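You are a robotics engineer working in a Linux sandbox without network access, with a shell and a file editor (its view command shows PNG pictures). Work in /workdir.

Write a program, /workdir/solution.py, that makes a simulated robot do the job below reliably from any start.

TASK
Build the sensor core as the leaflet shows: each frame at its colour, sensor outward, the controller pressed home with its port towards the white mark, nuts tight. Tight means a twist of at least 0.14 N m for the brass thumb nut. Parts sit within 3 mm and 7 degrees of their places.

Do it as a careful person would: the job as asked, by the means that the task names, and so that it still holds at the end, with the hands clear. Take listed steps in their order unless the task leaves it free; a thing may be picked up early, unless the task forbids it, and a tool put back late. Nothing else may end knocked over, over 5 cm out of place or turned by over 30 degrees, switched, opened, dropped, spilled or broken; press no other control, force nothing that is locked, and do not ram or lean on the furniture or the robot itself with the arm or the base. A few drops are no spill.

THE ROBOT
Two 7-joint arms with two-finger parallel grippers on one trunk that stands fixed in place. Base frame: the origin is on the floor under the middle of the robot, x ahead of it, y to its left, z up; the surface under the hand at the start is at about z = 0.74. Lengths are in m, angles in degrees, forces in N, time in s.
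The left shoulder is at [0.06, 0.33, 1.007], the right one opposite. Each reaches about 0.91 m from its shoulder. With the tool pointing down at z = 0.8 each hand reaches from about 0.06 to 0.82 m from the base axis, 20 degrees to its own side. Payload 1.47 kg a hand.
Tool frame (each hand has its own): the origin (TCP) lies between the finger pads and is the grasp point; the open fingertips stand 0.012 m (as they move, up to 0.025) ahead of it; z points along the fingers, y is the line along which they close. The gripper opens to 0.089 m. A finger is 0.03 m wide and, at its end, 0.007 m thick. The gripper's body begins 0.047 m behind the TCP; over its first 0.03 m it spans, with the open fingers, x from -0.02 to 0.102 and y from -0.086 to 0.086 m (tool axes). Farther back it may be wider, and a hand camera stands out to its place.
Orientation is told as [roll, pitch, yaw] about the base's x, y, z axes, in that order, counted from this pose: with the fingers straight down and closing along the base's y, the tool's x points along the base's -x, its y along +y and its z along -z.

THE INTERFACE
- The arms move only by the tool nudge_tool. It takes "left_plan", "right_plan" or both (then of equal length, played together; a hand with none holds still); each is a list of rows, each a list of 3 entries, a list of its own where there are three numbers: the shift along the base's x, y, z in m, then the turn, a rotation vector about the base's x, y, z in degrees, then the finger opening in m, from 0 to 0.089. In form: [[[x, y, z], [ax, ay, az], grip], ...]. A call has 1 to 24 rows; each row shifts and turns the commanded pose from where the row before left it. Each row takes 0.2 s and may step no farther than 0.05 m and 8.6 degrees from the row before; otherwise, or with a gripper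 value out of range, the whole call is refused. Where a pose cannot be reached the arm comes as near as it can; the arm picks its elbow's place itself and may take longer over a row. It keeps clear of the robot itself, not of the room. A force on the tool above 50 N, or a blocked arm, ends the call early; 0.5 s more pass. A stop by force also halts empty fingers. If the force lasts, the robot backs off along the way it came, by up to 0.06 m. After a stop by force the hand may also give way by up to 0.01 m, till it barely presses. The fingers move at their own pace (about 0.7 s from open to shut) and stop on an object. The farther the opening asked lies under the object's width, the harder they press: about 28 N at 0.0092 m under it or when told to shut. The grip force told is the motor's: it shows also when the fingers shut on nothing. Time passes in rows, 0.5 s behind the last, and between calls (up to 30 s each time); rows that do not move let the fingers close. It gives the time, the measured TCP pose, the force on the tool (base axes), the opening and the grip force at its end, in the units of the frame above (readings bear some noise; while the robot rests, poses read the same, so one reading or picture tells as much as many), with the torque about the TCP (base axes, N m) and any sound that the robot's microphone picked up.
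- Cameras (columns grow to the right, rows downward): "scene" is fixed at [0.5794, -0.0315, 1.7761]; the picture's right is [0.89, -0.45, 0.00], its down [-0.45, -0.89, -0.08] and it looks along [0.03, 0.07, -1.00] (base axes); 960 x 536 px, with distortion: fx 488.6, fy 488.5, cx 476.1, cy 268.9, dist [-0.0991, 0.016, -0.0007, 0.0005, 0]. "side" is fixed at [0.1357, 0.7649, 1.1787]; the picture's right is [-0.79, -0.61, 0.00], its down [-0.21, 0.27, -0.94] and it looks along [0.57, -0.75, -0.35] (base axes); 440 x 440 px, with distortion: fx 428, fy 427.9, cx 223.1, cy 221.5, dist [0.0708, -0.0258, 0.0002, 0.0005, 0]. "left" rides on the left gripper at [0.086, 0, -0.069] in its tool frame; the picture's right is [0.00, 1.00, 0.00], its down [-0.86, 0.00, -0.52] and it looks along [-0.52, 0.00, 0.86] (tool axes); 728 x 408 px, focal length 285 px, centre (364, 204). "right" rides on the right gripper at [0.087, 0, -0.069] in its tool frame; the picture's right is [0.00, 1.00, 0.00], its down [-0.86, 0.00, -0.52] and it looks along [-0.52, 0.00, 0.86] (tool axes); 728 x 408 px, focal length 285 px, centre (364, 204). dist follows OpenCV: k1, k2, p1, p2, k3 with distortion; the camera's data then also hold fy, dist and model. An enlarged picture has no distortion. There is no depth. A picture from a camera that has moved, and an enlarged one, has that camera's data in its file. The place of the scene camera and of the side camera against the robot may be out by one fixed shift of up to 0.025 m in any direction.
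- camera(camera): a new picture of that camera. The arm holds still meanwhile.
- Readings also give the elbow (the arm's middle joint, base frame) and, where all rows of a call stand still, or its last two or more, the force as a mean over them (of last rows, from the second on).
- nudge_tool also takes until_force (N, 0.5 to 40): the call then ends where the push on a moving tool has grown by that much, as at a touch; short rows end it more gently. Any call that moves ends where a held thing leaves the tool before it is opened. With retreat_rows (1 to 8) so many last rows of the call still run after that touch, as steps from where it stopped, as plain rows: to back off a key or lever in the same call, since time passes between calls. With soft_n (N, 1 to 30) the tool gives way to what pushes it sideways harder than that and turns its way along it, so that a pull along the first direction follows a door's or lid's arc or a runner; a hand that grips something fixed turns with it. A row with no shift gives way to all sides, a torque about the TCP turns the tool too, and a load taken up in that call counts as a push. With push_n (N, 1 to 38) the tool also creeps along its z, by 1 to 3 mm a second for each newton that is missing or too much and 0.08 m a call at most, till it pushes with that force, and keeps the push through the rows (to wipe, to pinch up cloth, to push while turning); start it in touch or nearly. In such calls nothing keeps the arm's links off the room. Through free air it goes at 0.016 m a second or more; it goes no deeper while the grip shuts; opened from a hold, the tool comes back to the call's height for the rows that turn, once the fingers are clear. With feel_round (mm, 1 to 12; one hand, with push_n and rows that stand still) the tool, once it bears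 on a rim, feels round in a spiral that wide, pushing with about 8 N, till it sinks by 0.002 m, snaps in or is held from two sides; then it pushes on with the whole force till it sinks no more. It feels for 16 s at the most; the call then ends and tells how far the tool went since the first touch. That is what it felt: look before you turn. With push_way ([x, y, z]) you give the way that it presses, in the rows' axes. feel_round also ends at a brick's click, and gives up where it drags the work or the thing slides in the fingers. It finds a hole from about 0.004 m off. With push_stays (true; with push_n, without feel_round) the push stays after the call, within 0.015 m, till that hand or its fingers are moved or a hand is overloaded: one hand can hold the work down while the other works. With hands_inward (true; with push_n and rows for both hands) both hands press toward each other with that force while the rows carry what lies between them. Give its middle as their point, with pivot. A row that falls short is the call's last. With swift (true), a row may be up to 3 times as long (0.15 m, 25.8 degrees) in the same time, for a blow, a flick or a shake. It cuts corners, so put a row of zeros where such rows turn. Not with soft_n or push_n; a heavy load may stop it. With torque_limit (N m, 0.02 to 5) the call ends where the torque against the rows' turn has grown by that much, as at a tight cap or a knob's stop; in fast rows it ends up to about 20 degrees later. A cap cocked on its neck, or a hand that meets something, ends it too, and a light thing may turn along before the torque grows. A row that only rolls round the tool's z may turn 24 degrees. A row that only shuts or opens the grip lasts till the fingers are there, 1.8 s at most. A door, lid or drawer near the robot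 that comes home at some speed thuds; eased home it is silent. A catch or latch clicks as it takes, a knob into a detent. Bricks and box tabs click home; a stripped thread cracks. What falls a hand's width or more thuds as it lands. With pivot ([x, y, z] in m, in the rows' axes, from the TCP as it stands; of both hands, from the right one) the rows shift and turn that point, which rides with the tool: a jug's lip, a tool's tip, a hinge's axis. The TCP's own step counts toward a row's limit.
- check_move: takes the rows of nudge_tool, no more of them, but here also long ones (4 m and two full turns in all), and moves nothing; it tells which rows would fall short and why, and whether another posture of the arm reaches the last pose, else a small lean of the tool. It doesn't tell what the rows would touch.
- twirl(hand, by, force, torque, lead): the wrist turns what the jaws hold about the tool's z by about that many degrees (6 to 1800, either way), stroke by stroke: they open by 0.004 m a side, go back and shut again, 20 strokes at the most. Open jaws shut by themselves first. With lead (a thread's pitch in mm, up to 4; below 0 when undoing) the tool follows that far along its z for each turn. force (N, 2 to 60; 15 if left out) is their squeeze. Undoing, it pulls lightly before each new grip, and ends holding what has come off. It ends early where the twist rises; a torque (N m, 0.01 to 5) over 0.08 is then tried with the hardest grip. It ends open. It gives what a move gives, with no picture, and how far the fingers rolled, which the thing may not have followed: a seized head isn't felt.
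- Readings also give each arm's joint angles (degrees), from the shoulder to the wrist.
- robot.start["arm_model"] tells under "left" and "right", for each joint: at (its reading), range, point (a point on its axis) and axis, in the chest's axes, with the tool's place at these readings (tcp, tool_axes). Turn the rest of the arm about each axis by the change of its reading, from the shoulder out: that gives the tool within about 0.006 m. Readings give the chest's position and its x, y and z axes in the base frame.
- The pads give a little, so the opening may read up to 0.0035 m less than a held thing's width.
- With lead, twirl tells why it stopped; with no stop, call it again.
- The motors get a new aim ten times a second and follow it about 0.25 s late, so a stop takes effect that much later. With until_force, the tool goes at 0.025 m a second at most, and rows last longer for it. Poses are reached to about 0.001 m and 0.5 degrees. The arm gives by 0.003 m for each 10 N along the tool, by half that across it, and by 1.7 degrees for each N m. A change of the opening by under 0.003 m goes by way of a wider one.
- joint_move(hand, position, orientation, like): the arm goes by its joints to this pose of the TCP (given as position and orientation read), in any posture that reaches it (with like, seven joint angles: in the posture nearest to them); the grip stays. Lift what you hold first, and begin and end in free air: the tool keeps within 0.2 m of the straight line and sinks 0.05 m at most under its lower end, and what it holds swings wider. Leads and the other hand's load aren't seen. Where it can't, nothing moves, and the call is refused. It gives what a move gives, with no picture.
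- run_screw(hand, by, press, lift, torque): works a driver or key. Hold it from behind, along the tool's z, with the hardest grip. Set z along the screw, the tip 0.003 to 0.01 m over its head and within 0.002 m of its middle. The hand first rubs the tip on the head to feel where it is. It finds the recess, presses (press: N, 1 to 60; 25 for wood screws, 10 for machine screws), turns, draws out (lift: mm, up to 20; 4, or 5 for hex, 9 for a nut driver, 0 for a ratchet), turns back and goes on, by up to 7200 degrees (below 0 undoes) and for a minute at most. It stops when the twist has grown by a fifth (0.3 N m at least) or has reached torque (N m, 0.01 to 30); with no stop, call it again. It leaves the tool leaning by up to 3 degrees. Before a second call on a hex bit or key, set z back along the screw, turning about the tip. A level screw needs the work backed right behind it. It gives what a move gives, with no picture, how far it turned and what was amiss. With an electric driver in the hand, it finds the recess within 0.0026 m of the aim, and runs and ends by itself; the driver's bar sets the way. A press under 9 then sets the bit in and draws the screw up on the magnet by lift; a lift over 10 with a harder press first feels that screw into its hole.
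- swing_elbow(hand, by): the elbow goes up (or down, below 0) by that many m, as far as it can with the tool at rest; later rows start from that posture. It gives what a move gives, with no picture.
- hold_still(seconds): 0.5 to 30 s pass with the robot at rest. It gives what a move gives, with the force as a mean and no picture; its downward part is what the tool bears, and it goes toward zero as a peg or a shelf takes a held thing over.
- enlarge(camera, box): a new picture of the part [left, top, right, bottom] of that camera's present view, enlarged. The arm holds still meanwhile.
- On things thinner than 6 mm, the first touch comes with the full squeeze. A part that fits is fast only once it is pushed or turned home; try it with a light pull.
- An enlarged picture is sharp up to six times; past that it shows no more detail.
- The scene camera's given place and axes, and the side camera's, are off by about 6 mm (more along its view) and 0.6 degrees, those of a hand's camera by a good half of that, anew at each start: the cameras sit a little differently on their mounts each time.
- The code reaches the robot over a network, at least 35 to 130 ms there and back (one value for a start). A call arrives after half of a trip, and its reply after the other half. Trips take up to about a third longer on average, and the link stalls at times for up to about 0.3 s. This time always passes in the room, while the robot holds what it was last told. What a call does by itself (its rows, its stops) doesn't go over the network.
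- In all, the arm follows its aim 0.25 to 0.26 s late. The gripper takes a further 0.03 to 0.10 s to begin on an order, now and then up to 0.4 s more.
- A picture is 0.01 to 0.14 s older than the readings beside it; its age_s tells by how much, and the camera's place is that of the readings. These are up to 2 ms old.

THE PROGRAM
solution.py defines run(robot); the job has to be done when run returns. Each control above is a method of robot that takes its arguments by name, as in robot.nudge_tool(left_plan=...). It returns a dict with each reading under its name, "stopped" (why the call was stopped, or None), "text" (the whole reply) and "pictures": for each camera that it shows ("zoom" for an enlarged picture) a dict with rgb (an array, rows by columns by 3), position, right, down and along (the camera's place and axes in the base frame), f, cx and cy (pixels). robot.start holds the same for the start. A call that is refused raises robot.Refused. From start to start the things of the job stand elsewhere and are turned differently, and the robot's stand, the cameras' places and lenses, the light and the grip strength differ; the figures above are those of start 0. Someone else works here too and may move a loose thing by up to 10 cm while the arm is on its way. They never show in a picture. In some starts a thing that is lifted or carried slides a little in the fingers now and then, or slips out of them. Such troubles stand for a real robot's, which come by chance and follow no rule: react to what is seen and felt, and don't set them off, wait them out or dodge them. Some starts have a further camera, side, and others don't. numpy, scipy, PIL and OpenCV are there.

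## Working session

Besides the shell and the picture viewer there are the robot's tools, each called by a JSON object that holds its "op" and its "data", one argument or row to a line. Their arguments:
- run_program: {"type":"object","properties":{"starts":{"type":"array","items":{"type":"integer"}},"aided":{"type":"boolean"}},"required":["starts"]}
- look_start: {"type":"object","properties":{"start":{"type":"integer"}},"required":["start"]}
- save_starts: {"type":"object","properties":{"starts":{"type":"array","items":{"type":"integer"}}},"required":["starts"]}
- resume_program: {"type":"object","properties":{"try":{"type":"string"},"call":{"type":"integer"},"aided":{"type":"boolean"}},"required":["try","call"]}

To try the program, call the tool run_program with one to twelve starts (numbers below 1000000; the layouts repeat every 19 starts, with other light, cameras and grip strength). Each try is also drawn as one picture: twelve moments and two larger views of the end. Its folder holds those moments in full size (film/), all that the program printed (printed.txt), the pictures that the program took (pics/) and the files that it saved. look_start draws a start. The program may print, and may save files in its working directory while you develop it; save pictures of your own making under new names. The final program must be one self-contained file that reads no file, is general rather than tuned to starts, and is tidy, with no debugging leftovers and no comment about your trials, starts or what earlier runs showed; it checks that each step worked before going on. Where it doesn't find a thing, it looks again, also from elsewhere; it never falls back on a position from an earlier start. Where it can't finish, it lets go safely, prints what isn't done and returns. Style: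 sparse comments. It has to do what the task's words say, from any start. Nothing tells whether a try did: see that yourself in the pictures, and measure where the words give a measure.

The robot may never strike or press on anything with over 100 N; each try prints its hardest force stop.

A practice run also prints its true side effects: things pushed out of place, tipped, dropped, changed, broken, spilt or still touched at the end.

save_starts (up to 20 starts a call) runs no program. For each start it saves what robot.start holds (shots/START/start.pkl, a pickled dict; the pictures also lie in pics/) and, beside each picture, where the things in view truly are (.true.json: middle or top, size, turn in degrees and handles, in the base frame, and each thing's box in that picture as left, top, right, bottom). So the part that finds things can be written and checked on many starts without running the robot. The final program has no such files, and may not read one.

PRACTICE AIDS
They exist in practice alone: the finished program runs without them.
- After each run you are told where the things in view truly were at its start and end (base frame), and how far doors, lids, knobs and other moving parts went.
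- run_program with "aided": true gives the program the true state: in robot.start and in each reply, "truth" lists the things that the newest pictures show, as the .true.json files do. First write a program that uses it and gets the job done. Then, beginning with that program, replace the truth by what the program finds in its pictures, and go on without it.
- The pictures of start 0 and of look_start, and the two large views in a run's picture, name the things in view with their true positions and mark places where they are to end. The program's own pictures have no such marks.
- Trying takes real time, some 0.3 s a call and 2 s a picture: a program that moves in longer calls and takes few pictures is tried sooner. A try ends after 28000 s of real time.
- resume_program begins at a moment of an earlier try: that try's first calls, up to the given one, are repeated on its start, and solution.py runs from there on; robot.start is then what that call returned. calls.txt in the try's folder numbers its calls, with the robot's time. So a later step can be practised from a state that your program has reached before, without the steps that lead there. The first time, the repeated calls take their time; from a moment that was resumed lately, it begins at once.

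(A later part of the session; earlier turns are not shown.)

```bash
cd /workdir && wc -l src/*.py && cat mk && cat src/h_build.py
```

```text
   252 src/a_geom.py
   222 src/b_models.py
   295 src/c_vision.py
   257 src/d_arm.py
   253 src/e_kinds.py
   396 src/f_bench.py
   371 src/g_hands.py
   413 src/h_build.py
  2459 total
#!/bin/bash
# ./mk: development build; ./mk final: the clean program
cd /workdir
if [ "$1" = final ]; then cat src/[a-y]_*.py | grep -v '#dbg' > solution.py
else cat src/[a-y]_*.py dbg.py $1 > solution.py; fi
python3 -m py_compile solution.py && python3 lint.py

# ---------------------------------------------------------------- building

TWISTS = 0.2, 0.175, 0.16


class Builder(Handler):
    def __init__(self, robot):
        super().__init__(robot)
        self.done = {}

    def watch(self, arm, thing, zoom):
        """A view of the core from the side, by the hand that is not at work."""
        eye, point, options = self.other(arm), thing.middle, []
        for azimuth, slant in product(range(50, 171, 15), (50, 62)):
            T = stance(point, eye.side * azimuth, 0.38, slant, 27)
            if eye.reaches(T) and (self.above_all(eye, T) == T).all() and (angles := eye.posture(T)) is not None:
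                flat = abs(towards(eye.side * azimuth) @ arm.T[:3, 1])
                askew = 4 * max(0, 0.6 - flat) if thing.kind in FRAMES.values() else abs(flat - 0.75)
                cramped = 50 * max(0, 0.02 - eye.elbow_room(angles)) + max(0, abs(angles[0]) - 30) / 30
                options.append((abs(azimuth - 100) / 90 + abs(slant - 62) / 100 + askew + cramped, T))
        if not options:
            return []
        T = min(options, key=FIRST)[1]
        if norm(eye.T[:3, 3] - T[:3, 3]) > 0.06:
            if eye.grip < OPEN:
                eye.fingers(OPEN)
            try:
                self.travel(eye, T)
            except Trouble:
                return []
        return [eye.view(zoom, arm.hand)]

    def views(self, arm, thing):
        zoom = np.vstack([around(thing.corners, 0.01), self.core.corners])
        return [arm.view(zoom), *self.watch(arm, thing, zoom)]

    def measure_core(self, views):
        kind = self.assembly()
        hiders = self.near(self.core.middle, 0.15, *(thing for thing in self.things if thing.seated))
        score, T = fit(kind.shape, self.core.T, views, LEVEL, hiders=hiders, reaches=(2.5, 1.6, 1.0, 0.6, 0.4))
        if score < 0.45:
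            T = refined(kind, self.core.T, views, 0.012, range(-8, 9, 2), hiders).T
            score = agreement(kind.shape, T, views, hiders)
        note("core", round(score, 2), T, (T - self.core.T)[:3, 3] * 1e3)  #dbg
        self.core.measured = score > 0.35
        if not self.core.measured:
            snap("core", views, [Thing(kind, T)])  #dbg
            raise Trouble("the base is no longer where it was")
        self.move_core(T)

    def inspect(self, arm):
        """Measures the held thing and the core from both hands."""
        thing, shape = arm.load, arm.load.kind.shape
        self.check_hold(arm)
        views = self.views(arm, thing)
        self.check_hold(arm)
        self.measure_core(views)
        hiders, axes = self.near(thing.middle, 0.15, thing), arm.T[:3, :3]
        pivot = apply(thing.T, np.array(arm.pinch.centre) * MM)
        fine = min(4, np.degrees(0.002 / shape.radius))
        score, T = 0, thing.T
        for turns, span in ((6, 0.012), (18, 0.02)):
            poses = [turned(thing.T, axes[:, 1] * fine * k, pivot) for k in range(-turns, turns + 1)]
            aside = thing.kind is not NUT or span > 0.015
            found = sweep(shape, poses, views, grid(span, 0.001, axes[:, 0] * aside, axes[:, 2]), 0.001, hiders, 2)
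            score, T = max((fit(shape, P, views, (3 if aside else 0.15, 0.4, 3, 1, 4, 1), axes, pivot, hiders)
                            for P in (T, *(P for _, P in found))), key=FIRST)
            if score > 0.45:
                break
        note("in hand", round(score, 2), apply(inv(arm.T), apply(T, np.array(arm.pinch.centre) * MM)) * 1e3 - apply(inv(arm.T), pivot) * 1e3, rotvec(T[:3, :3] @ thing.T[:3, :3].T) @ axes)  #dbg
        snap("held", views, [Thing(thing.kind, T), self.core])  #dbg
        if score < 0.35:
            raise Trouble(f"the {thing.kind.name} cannot be made out in the fingers")
        if thing.kind in FRAMES.values():
            T = faced(thing.kind, T, views, hiders, 0.15)
        if thing.kind is NUT and between(T[:3, 2], -axes[:, 2]) < 6:
            T = turned(T, np.degrees(np.cross(axes[:, 2], T[:3, 2])), apply(T, shape.middle))
        thing.T, arm.held = T, inv(arm.T) @ T
        for other in self.things:
            if thing.kind is CONTROLLER and other.kind is DECK:
                other.T = judged(DECK, other.T, views, [thing.body, self.core.body]).T

    def home(self, step, seat=None):
        """Where a part belongs; the controller goes by the deck, which has some play."""
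        core = self.core.T
        if step.kind is CONTROLLER:
            core = next(thing.T for thing in self.things if thing.kind is DECK) @ inv(STEPS[2].seat)
        return core @ (step.seat if seat is None else seat)

    def sits(self, thing, step, high=1.8):
        """Whether the thing is in its place, or at most so many millimetres over it."""
        home = self.home(step)
        shift, turn = thing.middle - apply(home, thing.kind.shape.middle), (inv(home) @ thing.T)[:3, :3]
        note("  off", shift * 1e3, between(turn[:, 2], EZ), wrap(heading(turn[:, 0]), thing.kind.period))  #dbg
        return (norm(shift[:2]) < 0.002 and -0.0025 < shift[2] < high * MM
                and between(turn[:, 2], EZ) < 6 and abs(wrap(heading(turn[:, 0]), thing.kind.period)) < 6)

    def bring(self, arm, step):
        """Carries the held part over its seat and returns the seat; None if it cannot go there as it is held."""
        for _ in range(3):
            target, held = self.target(hold_of(arm), arm.load, step), arm.held
            if target is None:
                return None
            self.travel(arm, lifted(self.core.T @ target[1] @ inv(held), step.entry * MM + 0.016))
            self.inspect(arm)
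            corners = arm.load.kind.shape.corners
            if np.abs(apply(held, corners) - apply(arm.held, corners)).max() < 0.003:
                return target[1]
        raise Trouble(f"the {arm.load.kind.name} keeps shifting in the fingers")

    def feel_in(self, arm, goal, foot, entry, deep):
        """Lowers a part till it is `deep` in its fit, sliding about where it bears on the rim; the goal as felt."""
        tare, misses = arm.force, 0
        for _ in range(45):
            shift, turn = arm.miss(goal, foot)
            push = arm.force - tare
            note("  feel", round((entry + shift[2]) * 1e3, 1), shift[:2] * -1e3, turn, push)  #dbg
            if entry + shift[2] > deep:
                return goal
            if push[2] > 2.5:
                misses, goal = misses + 1, shifted(goal, 0.07 * MM * push * (1, 1, 0))
            aside = 0.35 * MM * np.sqrt(max(0, misses - 3)) * towards(137.5 * misses)
            sink = -1.2 * MM if push[2] < 2.5 else 0 if push[2] < 6 else MM
            arm.steer((0.8 * (shift + aside) + 0.1 * MM * push) * (1, 1, 0) + EZ * sink, turn, foot)
            self.check_hold(arm)
        raise Trouble(f"the {arm.load.kind.name} does not go in")

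    def slide_home(self, arm, goal, foot, tare):
        """Follows the fit down, giving way sideways, till the part bears on its seat."""
        stride = 0.009
        for _ in range(25):
            shift, turn = arm.miss(goal, foot)
            push = arm.force - tare
            note("  slide", round(shift[2] * 1e3, 1), shift[:2] * -1e3, turn, push)  #dbg
            if push[2] > (5 if shift[2] > -0.002 else 12) or shift[2] > 0.01:
                return
            down = np.clip(-shift[2] - 0.002, 0.0015, stride)
            stopped = arm.steer((0.5 * shift + 0.12 * MM * push) * (1, 1, 0) - EZ * down, turn, foot,
                                int(down / 0.004) + 1, until_force=8)
            stride = 0.004 if stopped else min(2 * stride, 0.024)
            self.check_hold(arm)

    def peck(self, arm, goal, foot, entry, tare):
        """Sets the pins squarely on their sockets."""
        for _ in range(30):
            shift, turn = arm.miss(goal, foot)
            push = arm.force - tare
            note("  peck", round((entry + shift[2]) * 1e3, 1), shift[:2] * -1e3, turn, push)  #dbg
            if norm(shift[:2]) < 0.5 * MM and (push[2] > 2.5 or entry + shift[2] > 0.002):
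                return
            arm.steer(0.7 * shift * (1, 1, 0) + EZ * (1.5 * MM if push[2] > 2 else -MM), turn, foot)

    def plug(self, arm, goal, foot, entry, tare):
        """Pushes the controller in till it snaps; begins anew a little to the side if the pins skid."""
        arm.heard = ""
        for count in range(6):
            spot = shifted(goal, 0.5 * MM * np.sqrt(count) * towards(137.5 * count))
            self.peck(arm, spot, foot, entry, tare)
            for _ in range(25):
                shift, turn = arm.miss(spot, foot)
                push = arm.force - tare
                note("  plug", round((entry + shift[2]) * 1e3, 1), shift[:2] * -1e3, turn, push, arm.read("torque"))  #dbg
                if entry + shift[2] < 0.002 and (norm(shift[:2]) > 1.2 * MM or push[2] > 15):
                    break
                if push[2] > (14 if "snap" in arm.heard else 19) or shift[2] > 0.001:
                    return
                arm.steer(0.1 * MM * push * (1, 1, 0) - EZ * 0.002, turn, foot)
            arm.steer(EZ * 0.006, STILL, foot, 2)
            self.check_hold(arm)
        raise Trouble("the controller does not go in")

    def press(self, arm, home):
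        """Presses the controller home with shut fingers."""
        goals = [tool(apply(home, np.array([-3, 0, 12.7]) * MM) + TIPS, heading(home[:3, 0]) + a) for a in (0, 180)]
        self.bear(arm, min(goals, key=lambda T: abs(arm.wrist(T) - arm.wrist(arm.T)) + 500 * (not arm.reaches(T))), 0, 22)
        self.let_up(arm)

    def start_nut(self, arm, goal, foot, entry, tare):
        """Lowers the nut over the rod's tip till it bears on the thread."""
        for _ in range(12):
            shift, turn = arm.miss(goal, foot)
            push = arm.force - tare
            note("  nut", round((entry + shift[2]) * 1e3, 1), shift[:2] * -1e3, turn, push)  #dbg
            if entry + shift[2] > 0.007:
                break
            if push[2] > 4:
                return
            arm.steer((0.5 * shift + 0.1 * MM * push) * (1, 1, 0) - EZ * 0.001, turn, foot)
            self.check_hold(arm)
        raise Trouble("the nut missed its rod")

    def spin_down(self, arm, place):
        """Runs the nut down its rod; tells whether it has come to bear."""
        for _ in range(4):
            why = arm.call("twirl", hand=arm.name, by=900, force=15, lead=1, torque=0.06)["stopped"]
            note("twirl", arm.T, arm.wrist(arm.T), arm.readings.get("fingers rolled"), why)  #dbg
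            arm.aim = arm.T
            arm.fingers(0.034)
            if why:
                break
            arm.settle(tool(place, split(arm.T)[1]))
        self.withdraw(arm, 0.034)
        return bool(why) and "nothing" not in why

    def wring(self, arm, torque):
        """Rolls the hand clockwise; tells whether the twist rose that far."""
        why = arm.play([[STILL.tolist(), (3 * arm.aim[:3, 2]).tolist(), arm.grip]] * 20, torque_limit=torque)
        note("wring", torque, arm.gap * 1e3, arm.force, arm.T, bool(why))  #dbg
        return "torque" in (why or "")

    def tighten(self, arm, step):
        """Screws down the nut that is in the fingers; since they slip on its rim, they finish by pressing on its face."""
        nut, arm.load = arm.load, None
        nut.T = self.home(step)
        rim, face = (nut.T[:3, 3] + EZ * height for height in (arm.held[2, 3] + MM, 12.8 * MM + TIPS[2]))
        yaw = heading(rim - arm.shoulder) + 210
        self.core.measured = False
        if not self.spin_down(arm, rim):
            raise Trouble("the nut does not run down its rod")
        self.travel(arm, tool(rim, yaw))
        arm.settle(tool(rim, yaw))
        arm.fingers(0)
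        tight = arm.holds and self.wring(arm, TWISTS[1])
        self.withdraw(arm, 0.034)
        for torque in TWISTS:
            self.bear(arm, tool(face, yaw), 0.004, 28)
            tight |= self.wring(arm, torque)
            self.let_up(arm)
            if tight:
                return
        raise Trouble("the nut is not tight")

    def insert(self, arm, step, seat):
        thing, entry = arm.load, step.entry * MM
        goal = self.home(step, seat) @ inv(arm.held)
        foot = apply(arm.held, (0, -0.03, 0) if thing.kind in FRAMES.values() else STILL)
        arm.steer(*arm.miss(lifted(goal, entry + 0.003), foot), foot, 4, until_force=6)
        arm.settle(lifted(goal, entry + 0.002), foot)
        self.check_hold(arm)
        tare = arm.force
        if thing.kind is CONTROLLER:
            self.plug(arm, goal, foot, entry, tare)
        elif thing.kind is NUT:
            self.start_nut(arm, self.feel_in(arm, goal, foot, entry, 0.0032), foot, entry, tare)
            return self.tighten(arm, step)
        else:
            self.slide_home(arm, self.feel_in(arm, goal, foot, entry, min(0.003, entry - 0.0022)), foot, tare)
        self.release(arm)

    def confirm(self, arm, thing, step, high=1.8):
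        """The views which show that the thing is in its place; it looks from other sides before it says no."""
        shape = thing.kind.shape
        for wrists in (None, ((60, 45), (170, 140, 300))):
            views = self.views(arm, thing) if wrists is None else [
                self.look(arm, thing.middle, side, 0.26, 35, around(self.core.corners, 0.015)) for side in wrists]
            self.measure_core(views)
            hiders = self.near(thing.middle, 0.15, thing)
            home = min((self.home(step, seat) for seat in step.seats()), key=lambda T: norm((T - thing.T)[:3, :3]))
            (_, raised), = sweep(shape, [home], views, np.outer(np.arange(30) * MM, EZ), MM, hiders, 1)
            score, T = max((fit(shape, P, views, (1.5, 1.5, 2, 2, 2, 2), hiders=hiders) for P in (home, raised, thing.T)),
                           key=FIRST)
            note("confirm", round(score, 2), T)  #dbg
            snap("confirm", views, [Thing(thing.kind, T), self.core])  #dbg
            if score > 0.3:
                thing.T = T
                if self.sits(thing, step, high):
                    return views
        raise Trouble(f"the {thing.kind.name} is not in its place")

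    def audit(self, arm, views):
        """Takes a part off the list of those done if it has been dislodged since."""
        for step, thing in list(self.done.items()):
            hiders = self.near(thing.middle, 0.15, thing)
            plain = sum(len(view.outline(*thing.body, hiders)[0]) for view in views) > 60
            if plain and fit(thing.kind.shape, thing.T, views, (1,) * 6, hiders=hiders)[0] < 0.27:
                note("DOUBT", thing)  #dbg
                try:
                    self.confirm(arm, thing, step)
                except Trouble as trouble:
                    print(f"Going back: {trouble}.")
                    note("UNSEATED", thing, trouble)  #dbg
                    thing.seated, thing.fallen = False, True
                    del self.done[step]

    def begun(self, thing, step):
        """Whether a part that no hand holds is on its way into its place already."""
        if thing.kind is not NUT:
            return self.sits(thing, step, step.entry if thing.kind is CONTROLLER else 1.8)
        off = apply(inv(self.home(step)), thing.T[:3, 3])
        return norm(off[:2]) < 0.006 and -0.003 < off[2] < step.entry * MM and thing.T[2, 2] > 0.95

    def fetch(self, step):
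        """Finds the part and lifts it, unless it is begun already; the hand for it, and the part."""
        thing = self.find(step.kind)
        begun = self.begun(thing, step)
        if begun and thing.kind is not NUT:
            return self.nearest(thing.middle), thing
        if begun:
            thing.T = lifted(self.home(step), thing.T[2, 3] - self.home(step)[2, 3])
        grasp = self.choose(thing, step, detours=not begun)
        self.pick(thing, grasp)
        if begun:
            self.tighten(grasp.arm, step)
        else:
            self.lift(grasp.arm)
        return grasp.arm, thing

    def attempt(self, step):
        """One go at a part, from wherever it now is; tells whether it is in."""
        arm = next((arm for arm in self.arms if arm.load), None)
        if not self.core.measured:
            eye = self.other(arm) if arm else self.nearest(self.core.middle)
            self.find_core(eye)
            self.park(eye)
        arm, thing = (arm, arm.load) if arm else self.fetch(step)
        arm.heard = ""
        if arm.load:
            seat = self.bring(arm, step)
            if seat is None:
                self.regrip(arm, step)
                return False
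            self.insert(arm, step, seat)
        if thing.kind is CONTROLLER:
            self.confirm(arm, thing, step, step.entry + 1)
            if "snap" not in arm.heard or not self.sits(thing, step, 0.8):
                self.press(arm, self.home(step))
        views = self.confirm(arm, thing, step)
        thing.seated = True
        self.audit(arm, views)
        self.done[step] = thing
        return True

    def free(self, arm, lay_down):
        """Gets a hand clear of the work; it lets go of what does not come free."""
        arm.aim = arm.T
        if arm.load:
            try:
                self.check_hold(arm)
                self.lift(arm)
                self.rise(arm)
                return lay_down(arm.load) and self.set_down(arm)
            except Trouble as trouble:
                print(f"Also, {trouble}.")
            if arm.load and arm.load.corners[:, 2].min() > self.ceiling() - 0.01:
                return
        if not arm.parked:
            arm.load = None
            self.withdraw(arm, max(arm.grip, arm.gap + RELEASE * (not arm.grip)))
            self.park(arm)

    def recover(self, lay_down):
        for arm in sorted(self.arms, key=lambda arm: arm.load is not None):
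            try:
                self.free(arm, lay_down)
            except Trouble as trouble:
                print(f"Also, {trouble}.")

    def persist(self, action, *arguments, tries=4):
        """Repeats an action till it goes through; a part is gripped anew after every second failure."""
        self.tried, self.missed = [], []
        for count in range(tries):
            try:
                if action(*arguments) is not False:
                    return
            except Trouble as trouble:
                print(f"Trying again: {trouble}.")
                note("TROUBLE", trouble)  #dbg
                self.recover(lambda thing: thing is self.core
                             or count % 2 and (count > 5 or thing.kind not in FRAMES.values()))
        raise Lost("trying again did not help")

    def prepare(self):
        self.persist(self.survey)
        seen, arm = self.core.T, self.nearest(self.core.middle)
        self.persist(self.calibrate, arm)
        self.align_scene(seen)
        self.persist(self.sort_frames)
        self.persist(self.place_core, arm)
        self.persist(self.calibrate, self.other(arm))

    def left(self):
        return [step for step in STEPS if step not in self.done]

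    def build(self):
        for _ in range(len(STEPS) + 6):
            for step in self.left()[:1]:
                note("==== step", step.kind.name)  #dbg
                if not any(thing.fallen for thing in self.things):
                    self.persist(self.remember)
                self.persist(self.attempt, step, tries=24)

    def finish(self):
        """Lays down whatever is still held and takes both hands away."""
        for _ in range(2):
            self.recover(lambda thing: True)


def run(robot):
    builder = Builder(robot)
    begin(builder)  #dbg
    try:
        builder.prepare()
        only(builder)  #dbg
        builder.build()
    except (Lost, robot.Refused) as why:
        print(f"Stopped: {why}.")
    try:
        builder.finish()
    except robot.Refused as why:
        print(f"The hands are not parked: {why}.")
    left = ", ".join(step.kind.name for step in builder.left())
    print(f"Not done: {left}." if left else "The sensor core is built.")
```

```bash
cd /workdir && cat src/f_bench.py
```

```text
# ---------------------------------------------------------------- finding things

AREA = (0.58, 0.02), (0.33, 0.55)
WANTED = {BASE: 1, RACK: 1, STAND: 1, TOP: 1, DECK: 1, BATTERY: 1, MOTOR: 1, CONTROLLER: 1, NUT: 4}


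def ball(middle, radius):
    return middle + np.vstack([np.eye(3), -np.eye(3)]) * radius


def around(points, margin):
    return np.vstack([points + shift for shift in ball(0, margin)])


def traces(before, after, size):
    """Up to three places where the table has gained a thing of about that size, the plainest first."""
    x, y = np.meshgrid(*(np.arange(middle - span, middle + span, MM) for middle, span in zip(*AREA)))
    points = np.dstack([x, y, np.full_like(x, TABLE + 0.01)])
    old, new = (sample(view.tones, view.project(points)) for view in (before, after))
    change, present = (np.linalg.norm(np.dstack(slopes(image, 1.3)), axis=-1) for image in (new - old, new))
    gain = cv2.GaussianBlur(ramp(np.minimum(change, present), 0.015, 0.05), (0, 0), 0.5 * size / MM)
    for _ in range(3):
        place = points[np.unravel_index(gain.argmax(), gain.shape)]
        note("trace", place * 1e3, float(gain.max()))  #dbg
        if gain.max() > 0.03:
            yield place
        gain[np.linalg.norm(points - place, axis=-1) < 1.5 * size + 0.01] = 0


class Bench:
    """What lies where, and how the arms get about among it."""

    def __init__(self, robot):
        readings = dict(robot.start)
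        self.robot, self.arms = robot, [Arm(robot, readings, name) for name in ("left", "right")]
        self.things, self.phantoms, self.scene_shift = [], [], np.zeros(3)
        self.core = self.before = None

    def other(self, arm):
        return self.arms[arm is self.arms[0]]

    def nearest(self, point):
        return min(self.arms, key=lambda arm: norm(arm.shoulder - point))

    def loose(self, kind):
        return [thing for thing in self.things if thing.kind is kind and not thing.seated]

    def near(self, point, reach, *but):
        return [thing.body for thing in self.things
                if thing not in but and norm(thing.middle - point) < reach + thing.kind.shape.radius]

    def clearance(self, points, *but):
        """How near the points come to any thing, up to 30 mm."""
        least = 0.03
        for thing in self.things:
            close = points[np.linalg.norm(points - thing.middle, axis=1) < thing.kind.shape.radius + least]
            if thing not in but and len(close):
                least = min(least, thing.kind.shape.gap(apply(inv(thing.T), close)))
        return least

    def ceiling(self, *but):
        """The height at which one passes over everything that is not in a hand."""
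        but = (*but, *(arm.load for arm in self.arms))
        return max([TABLE + ROD_TIP * MM, *(t.corners[:, 2].max() for t in self.things if t not in but)]) + 0.022

    def above_all(self, arm, T):
        """The pose raised till the hand and its load pass over everything."""
        points = apply(T, arm.hand[0].corners)
        if arm.load:
            points = np.vstack([points, apply(T @ arm.held, arm.load.kind.shape.corners)])
        return lifted(T, max(0, self.ceiling() - points[:, 2].min()))

    def rise(self, arm):
        top = self.above_all(arm, arm.aim)
        if top[2, 3] - arm.aim[2, 3] > 0.003:
            arm.move(top, step=0.02 if arm.load else 0.035)
            self.check_hold(arm)

    def cross(self, arm, goal, splits=3):
        """Goes by the joints, in halves where the hand would sag or the elbow would near the wall."""
        now, angles = arm.read("joint angles"), arm.posture(goal)
        if angles is None:
            return arm.move(goal)
        path = np.linspace(now, angles, 11)
        sags = [self.above_all(arm, T)[2, 3] - T[2, 3] for T in (arm.linkage.forward(a)[0] for a in path)]
        rooms = [arm.elbow_room(a) for a in path]
        if splits and (max(sags) > sags[0] + 0.007 or min(rooms) < min(rooms[0], rooms[-1], 0.003) - 0.001):
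            line = [arm.aim, *arm.line(arm.aim, goal, 0.005)]
            half = self.above_all(arm, line[len(line) // 2])
            return self.cross(arm, half, splits - 1) or self.cross(arm, goal, splits - 1)
        return arm.swing(goal, angles)

    def travel(self, arm, goal):
        """Up, across and carefully down."""
        self.rise(arm)
        over = self.above_all(arm, goal)
        stopped = self.cross(arm, over)
        if not stopped and over[2, 3] - goal[2, 3] > 0.003:
            stopped = arm.move(goal, step=0.01, until_force=8)
        shift, turn = arm.miss(goal, np.zeros(3))
        if stopped or norm(shift) > 0.012 or norm(turn) > 3:
            note("short", shift * 1e3, turn, arm.read("joint angles"), arm.wrist(goal), arm.stretch(goal), stopped)  #dbg
            arm.aim = arm.T
            self.check_hold(arm)
            raise Trouble(f"the {arm.name} hand did not get there")

    def check_hold(self, arm):
        """Keeps track of the held thing; one that has gone is looked for under the last stretch of its way."""
        thing = arm.load
        if thing and arm.holds:
            thing.T = arm.T @ arm.held
        elif thing:
            thing.T = shifted(thing.T, (arm.T @ arm.held - thing.T)[:3, 3] / 2)
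            thing.measured, thing.fallen, thing.score, arm.load = False, True, 1.0, None
            if not self.on_core(thing):
                thing.T = lifted(thing.T, TABLE - thing.corners[:, 2].min())
            raise Trouble(f"the {thing.kind.name} slipped out of the fingers")

    def on_core(self, thing):
        return self.core is not None and np.abs(apply(inv(self.core.T), thing.middle)[:2]).max() < 0.06

    def off_core(self, thing):
        """Whether a thing seen on the table has room there beside the base."""
        inner = thing.middle + 0.6 * (apply(thing.T, thing.kind.shape.skin) - thing.middle)
        return self.core is None or not self.on_core(thing) and BASE.shape.gap(apply(inv(self.core.T), inner)) > -0.002

    def park(self, arm):
        if not arm.parked:
            self.travel(arm, arm.home)

    def stances(self, arm, point, wrists, distance, slant, **style):
        """The poses, with these windings of the wrist, from which the arm can look at the point."""
        for more, wrist in product((0, 12, 24), wrists):
            T = stance(point, heading(arm.shoulder - point) + arm.side * wrist, distance, slant + more, **style)
            if arm.reaches(T) and arm.reaches(self.above_all(arm, T)):
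                yield self.above_all(arm, T)

    def look(self, arm, point, wrists, distance, slant, zoom=None, **style):
        T = next(self.stances(arm, point, wrists, distance, slant, **style), None)
        if T is None:
            T = next(self.stances(arm, point, range(35, 320, 15), distance + 0.08, slant + 6), None)
        if T is None:
            raise Trouble(f"the {arm.name} hand cannot look there")
        self.park(self.other(arm))
        self.travel(arm, T)
        return arm.view(zoom)

    def overview(self):
        for arm in self.arms:
            self.park(arm)
        picture = self.robot.start["pictures"]["scene"]
        whole = View(picture, shifted(camera_pose(picture), self.scene_shift))
        tiles = []
        for (x0, x1), (y0, y1) in product(((0.24, 0.62), (0.53, 0.91)), ((-0.56, -0.12), (-0.2, 0.24), (0.16, 0.6))):
            box = zoom_box(whole.project(np.c_[rect(x0, x1, y0, y1), [TABLE] * 4]), whole.size)
            tiles.append(self.robot.enlarge(camera="scene", box=box)["pictures"]["zoom"])
        keep("overview", tiles=tiles)  #dbg
        return stitched(tiles, whole.camera)

    def remember(self):
        """Keeps a view of the table by which to tell where a thing has fallen."""
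        self.before = self.overview()

    def lookouts(self):
        """Views of the whole table: from above, and then from either hand."""
        yield self.overview(), *AREA
        for wrists, x, y in product(((50, 70), (300, 280)), (0.44, 0.68), (-0.12, -0.34, 0.12, 0.36)):
            point = np.array([x, y, TABLE])
            yield self.look(self.nearest(point), point, wrists, 0.36, 22, ball(point, 0.17)), point[:2], 0.17

    def is_new(self, thing, *but):
        """Whether a sighting is within reach, and neither a thing that is known already nor a part of one."""
        if norm((thing.middle - self.nearest(thing.middle).shoulder)[:2]) > 0.82 and thing.kind.pinches:
            return False
        for other in self.things + self.phantoms:
            if other in but:
                continue
            if other.kind is thing.kind and norm(other.middle - thing.middle) < 0.016:
                return False
            shape = other.kind.shape
            inside = np.abs(apply(inv(other.T), thing.middle) - shape.middle) < shape.corners.max(0) - shape.middle
            if other in self.things and not other.measured and other.kind is not STAND and inside[:2].all():
                return False
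        return True

    def notice(self, kind, view, centre, span, rests=None):
        missing = WANTED.get(kind, 4 if kind is POSTS else 1) - sum(thing.kind is kind for thing in self.things)
        keep = 2 * missing + (8 if kind.shape.radius < 0.085 else 2)
        for thing in search(kind, view, centre, span, rests, keep) if missing else ():
            if missing and thing.score > 0.4 and self.is_new(thing) and self.off_core(thing):
                note("noticed", thing)  #dbg
                self.things.append(thing)
                missing -= 1

    def review(self, view, point, *but):
        """Corrects the places of the things near a point that were only seen from afar."""
        for thing in self.things:
            if not thing.measured and thing not in but and norm(thing.middle - point) < 0.13 + thing.kind.shape.radius:
                better = refined(thing.kind, thing.T, [view], 0.015, (-2, 0, 2), self.near(thing.middle, 0.06, thing))
                if better.score > 0.5:
                    thing.T, thing.measured = better.T, True

    def aspects(self, arm, thing):
        """Windings of the wrist for two looks at a thing, and their slant; a frame is never seen edge-on."""
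        if thing.kind not in FRAMES.values() or abs(thing.T[2, 2]) > 0.7:
            return (55, 40, 75), (140, 120, 300, 312), 24
        first = 30 + (arm.side * (heading(thing.T[:3, 2]) + 45 - heading(arm.shoulder - thing.middle)) - 30) % 90
        return (first, first + 12, first - 12), (first + 90, first + 75, (first + 270) % 360, first + 180), 44

    def guesses(self, thing, view):
        """Where a picture shows that the thing may be: where it was, under that, or somewhere near."""
        kind, point = thing.kind, thing.middle
        hiders = self.near(point, 0.2, thing)
        turns = [a + b for a in (0, 180)[:1 + (kind.period == 360)] for b in (-4, 0, 4)]
        falls = np.arange(0, thing.corners[:, 2].min() - TABLE, 0.02) if self.on_core(thing) else []
        known = [refined(kind, lifted(thing.T, -fall), [view], 0.02, turns, hiders) for fall in (0, *falls[1:])]
        found = search(kind, view, point, 0.02, kind.rests, 1, hiders) if kind is NUT else []
        if max(guess.score for guess in known + found) < (0.75 if thing.fallen else 0.55):
            found += search(kind, view, point, 0.13, kind.rests, 3, hiders)
        return known + [guess for guess in found if self.off_core(guess)]

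    def landings(self, thing, view):
        """How a picture shows that a fallen thing may lie at its place, on the table or on what stands there."""
        kind, point = thing.kind, thing.middle
        top = max([TABLE, *(apply(T, shape.corners)[:, 2].max() for shape, T in self.near(point, 0, thing))])
        rests = [lifted(rest, height) for rest in kind.rests for height in np.arange(0, top - TABLE + 0.01, 0.025)]
        return search(kind, view, point, 0.02 + kind.shape.radius / 2, rests, 2, self.near(point, 0.2, thing))

    def examine(self, thing, wide, guesses):
        """The best of some guesses at one spot, by a second look from another side."""
        middle = guesses[0].middle
        arm = self.nearest(middle)
        _, wrists, slant = self.aspects(arm, guesses[0])
        close = self.look(arm, middle, wrists, 0.26, slant, around(guesses[0].corners, 0.02))
        views, hiders = [wide, close], self.near(middle, 0.1, thing)
        _, best = max((resolved(guess, views, hiders) for guess in guesses[:8]), key=FIRST)
        best = oriented(hunted(best, views, hiders) if best.edges < 0.5 else best, views, hiders)
        note("located", best, round(best.edges, 2), "from", guesses[:3], "was", thing)  #dbg
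        snap("close", views, [best])  #dbg
        return best

    def sightings(self, thing, guessing, expected):
        """What close looks show of a thing; a poor match counts only just where the thing is expected."""
        arm, point, found = self.nearest(thing.middle), thing.middle, []
        wrists, _, slant = self.aspects(arm, thing)
        wide = self.look(arm, point, wrists, 0.3, slant, ball(point, thing.kind.shape.radius + 0.11))
        self.review(wide, point, thing)
        guesses = sorted((guess for guess in guessing(thing, wide) if guess.score > 0.25 and self.is_new(guess, thing)),
                         key=lambda guess: -guess.score)
        snap("wide", [wide], guesses[:1], [thing])  #dbg
        for _ in range(3):
            if guesses and not any(map(sure, found)):
                here = [guess for guess in guesses if norm(guess.middle - guesses[0].middle) < 0.03]
                guesses = [guess for guess in guesses if guess not in here]
                found.append(self.examine(thing, wide, here))
        return [seen for seen in found
                if sure(seen) or expected and merit(seen) > 0.2 and norm((seen.middle - point)[:2]) < 0.03]

    def locate(self, thing):
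        """Measures a thing from two sides, also if it has moved or fallen; tells whether it is there."""
        found, T = [], thing.T
        for place in traces(self.before, self.overview(), thing.kind.shape.radius) if thing.fallen else ():
            thing.T = pose(p=place)
            found += self.sightings(thing, self.landings, True)
            if any(map(sure, found)):
                break
        else:
            thing.T = T
            found += self.sightings(thing, self.guesses, thing.measured)
        if found:
            best = max(found, key=merit)
            thing.T, thing.score, thing.measured, thing.fallen = levelled(best), max(best.score, 0.6), True, False
        return bool(found)

    def find(self, kind):
        """A loose thing of that kind, measured from close by; one that is on the core comes first."""
        lookouts = self.lookouts()
        while True:
            for thing in sorted(self.loose(kind), key=lambda t: (not self.on_core(t), -t.score)):
                if self.locate(thing):
                    return thing
                self.things.remove(thing)
                self.phantoms.append(thing)
            lookout = next(lookouts, None)
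            if lookout is None:
                doubts, self.phantoms = self.phantoms, []
                raise (Trouble if doubts else Lost)(f"the {kind.name} is nowhere to be seen")
            self.notice(kind, *lookout, kind.rests)

    def move_core(self, T):
        back, aloof = inv(self.core.T), (self.core, *(arm.load for arm in self.arms))
        for thing in self.things:
            if thing not in aloof and (thing.seated or thing.measured and self.on_core(thing)):
                thing.T = T @ back @ thing.T
        self.core.T = pose(rz(heading(T[:3, 0])), (*T[:2, 3], TABLE))

    def assembly(self):
        """The core as it stands, as one kind of thing; the frames have too much play to go by."""
        shape, back = Shape(), inv(self.core.T)
        shape.marks = BASE.shape.marks
        for thing in self.things:
            if thing.seated:
                edges = len(shape.rows)
                shape.include(thing.kind.shape, back @ thing.T)
                if thing.kind not in (BASE, POSTS, TOP):
                    del shape.rows[edges:]
        return Kind("base", shape, 360, [np.eye(4)])

    def find_core(self, arm):
        """Looks for the core where it stood, and all over the table if it is gone."""
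        kind, middle = self.assembly(), self.core.middle - EZ * 0.025
        wide = self.look(arm, middle, (55, 40), 0.36, 22, ball(middle, 0.2))
        guesses = [refined(kind, self.core.T, [wide], 0.035, (-3, 0, 3), step=0.002)]
        lookouts = chain([(wide, middle[:2], 0.14)], self.lookouts())
        while max(guess.score for guess in guesses) < 0.5:
            lookout = next(lookouts, None)
            if lookout is None:
                raise Lost("the base is nowhere to be seen")
            guesses += search(kind, *lookout)
        self.move_core(max(guesses, key=lambda guess: guess.score).T)
        self.core.measured = True
        note("core found", self.core, [g.score for g in guesses])  #dbg

    def calibrate(self, arm):
        """Finds how the hand's camera really sits, and where the base really is."""
        self.find_core(arm)
        middle, views = self.core.middle - EZ * 0.025, []
        for wrist, distance, slant, off_axis, aside in ((45, 0.27, 14, 24, 22), (95, 0.36, 38, 22, -18),
                                                        (160, 0.27, 12, 12, 0), (230, 0.3, 20, 26, 20),
                                                        (280, 0.28, 30, 12, -22), (310, 0.38, 36, 24, 0)):
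            wrists = [wrist + (a if wrist > 180 else -a) for a in (0, 20, 40, 60, 80)] + [50, 305]
            views.append(self.look(arm, middle, wrists, distance, slant, around(self.core.corners, 0.008),
                                   off_axis=off_axis, aside=aside))
        change, T = calibrate(BASE.shape, self.core.T, views)
        scores = [agreement(BASE.shape, T, [view]) for view in views]
        note("calibrated", arm.name, change, T, np.round(scores, 2))  #dbg
        snap("calib", views, [Thing(BASE, T)])  #dbg
        if min(scores) < 0.45:
            raise Trouble(f"the {arm.name} camera does not agree with itself")
        arm.mount = arm.mount @ change
        self.move_core(T)

    def survey(self):
        """Finds the base and all that is in plain sight."""
        for view, centre, span in self.lookouts():
            for kind in WANTED:
                self.notice(kind, view, centre, span)
            if all(self.loose(kind) for kind in (BASE, STAND, RACK)):
                break
        else:
            raise Lost("the base, the posts or the frames are nowhere to be seen")
        (self.core,), (stand,), (rack,) = (self.loose(kind) for kind in (BASE, STAND, RACK))
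        self.core.seated = self.core.measured = True
        self.things += [Thing(POSTS, stand.T @ at(24, y, 8), 0.6) for y in (72, 24, -24, -72)]
        slots = [rack.T @ at(0, y, 45.8) @ pose(rot(EX * 90)) for y in SLOTS]
        self.things += [Thing(kind, T, 0.6) for kind, T in zip(FRAMES.values(), slots)]
        snap("survey", [view], self.things)  #dbg

    def align_scene(self, seen):
        """Corrects what the fixed camera showed by the base's true place, and learns how far the table goes."""
        shift = (self.core.T - seen)[:3, 3] * (1, 1, 0)
        if norm(shift) < 0.035:
            self.scene_shift = shift
            for thing in self.things:
                if thing is not self.core:
                    thing.T = shifted(thing.T, shift)
        right = self.arms[1]
        right.wall = min(right.wall, *(thing.middle[1] - 0.15 for thing in self.things if thing.score >= 0.6))

    def sort_frames(self):
        """Tells which frame stands in which slot of the rack."""
        frames = [thing for thing in self.things if thing.kind in FRAMES.values()]
        (rack,) = self.loose(RACK)
        middle = np.mean([frame.middle for frame in frames], 0)
        views = [self.look(self.nearest(middle), middle, wrists, 0.34, 36, ball(middle, 0.12))
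                 for wrists in ((45, 60), (110, 90, 300))]
        found = refined(RACK, rack.T, views, 0.02, (-2, 0, 2), [frame.body for frame in frames])
        if found.score < 0.4:
            found = max([found, *search(RACK, views[0], middle[:2], 0.13)], key=lambda thing: thing.score)
        note("rack", found)  #dbg
        back = inv(rack.T)
        for thing in (rack, *frames):
            thing.T, thing.measured = found.T @ back @ thing.T, True
        options = []
        for frame in frames:
            hiders = self.near(middle, 0.1, frame)
            (_, T), = sweep(frame.kind.shape, [frame.T], views, grid(0.006, 0.001), 0.001, hiders, 1)
            frame.T = fit(frame.kind.shape, T, views, FREE, hiders=hiders)[1]
            ways = [(kind, faced(kind, frame.T, views, hiders, 0)) for kind in FRAMES.values()]
            options.append([Thing(kind, T, tint(kind.shape, T, views, hiders)) for kind, T in ways])
        orders = ([row[k] for row, k in zip(options, order)] for order in permutations(range(4)))
        for frame, seen in zip(frames, max(orders, key=lambda order: sum(seen.score for seen in order))):
            frame.kind, frame.T = seen.kind, seen.T
        note("frames", frames, [np.round([t.score for t in row], 2) for row in options])  #dbg
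        snap("frames", views, [*frames, rack])  #dbg
```

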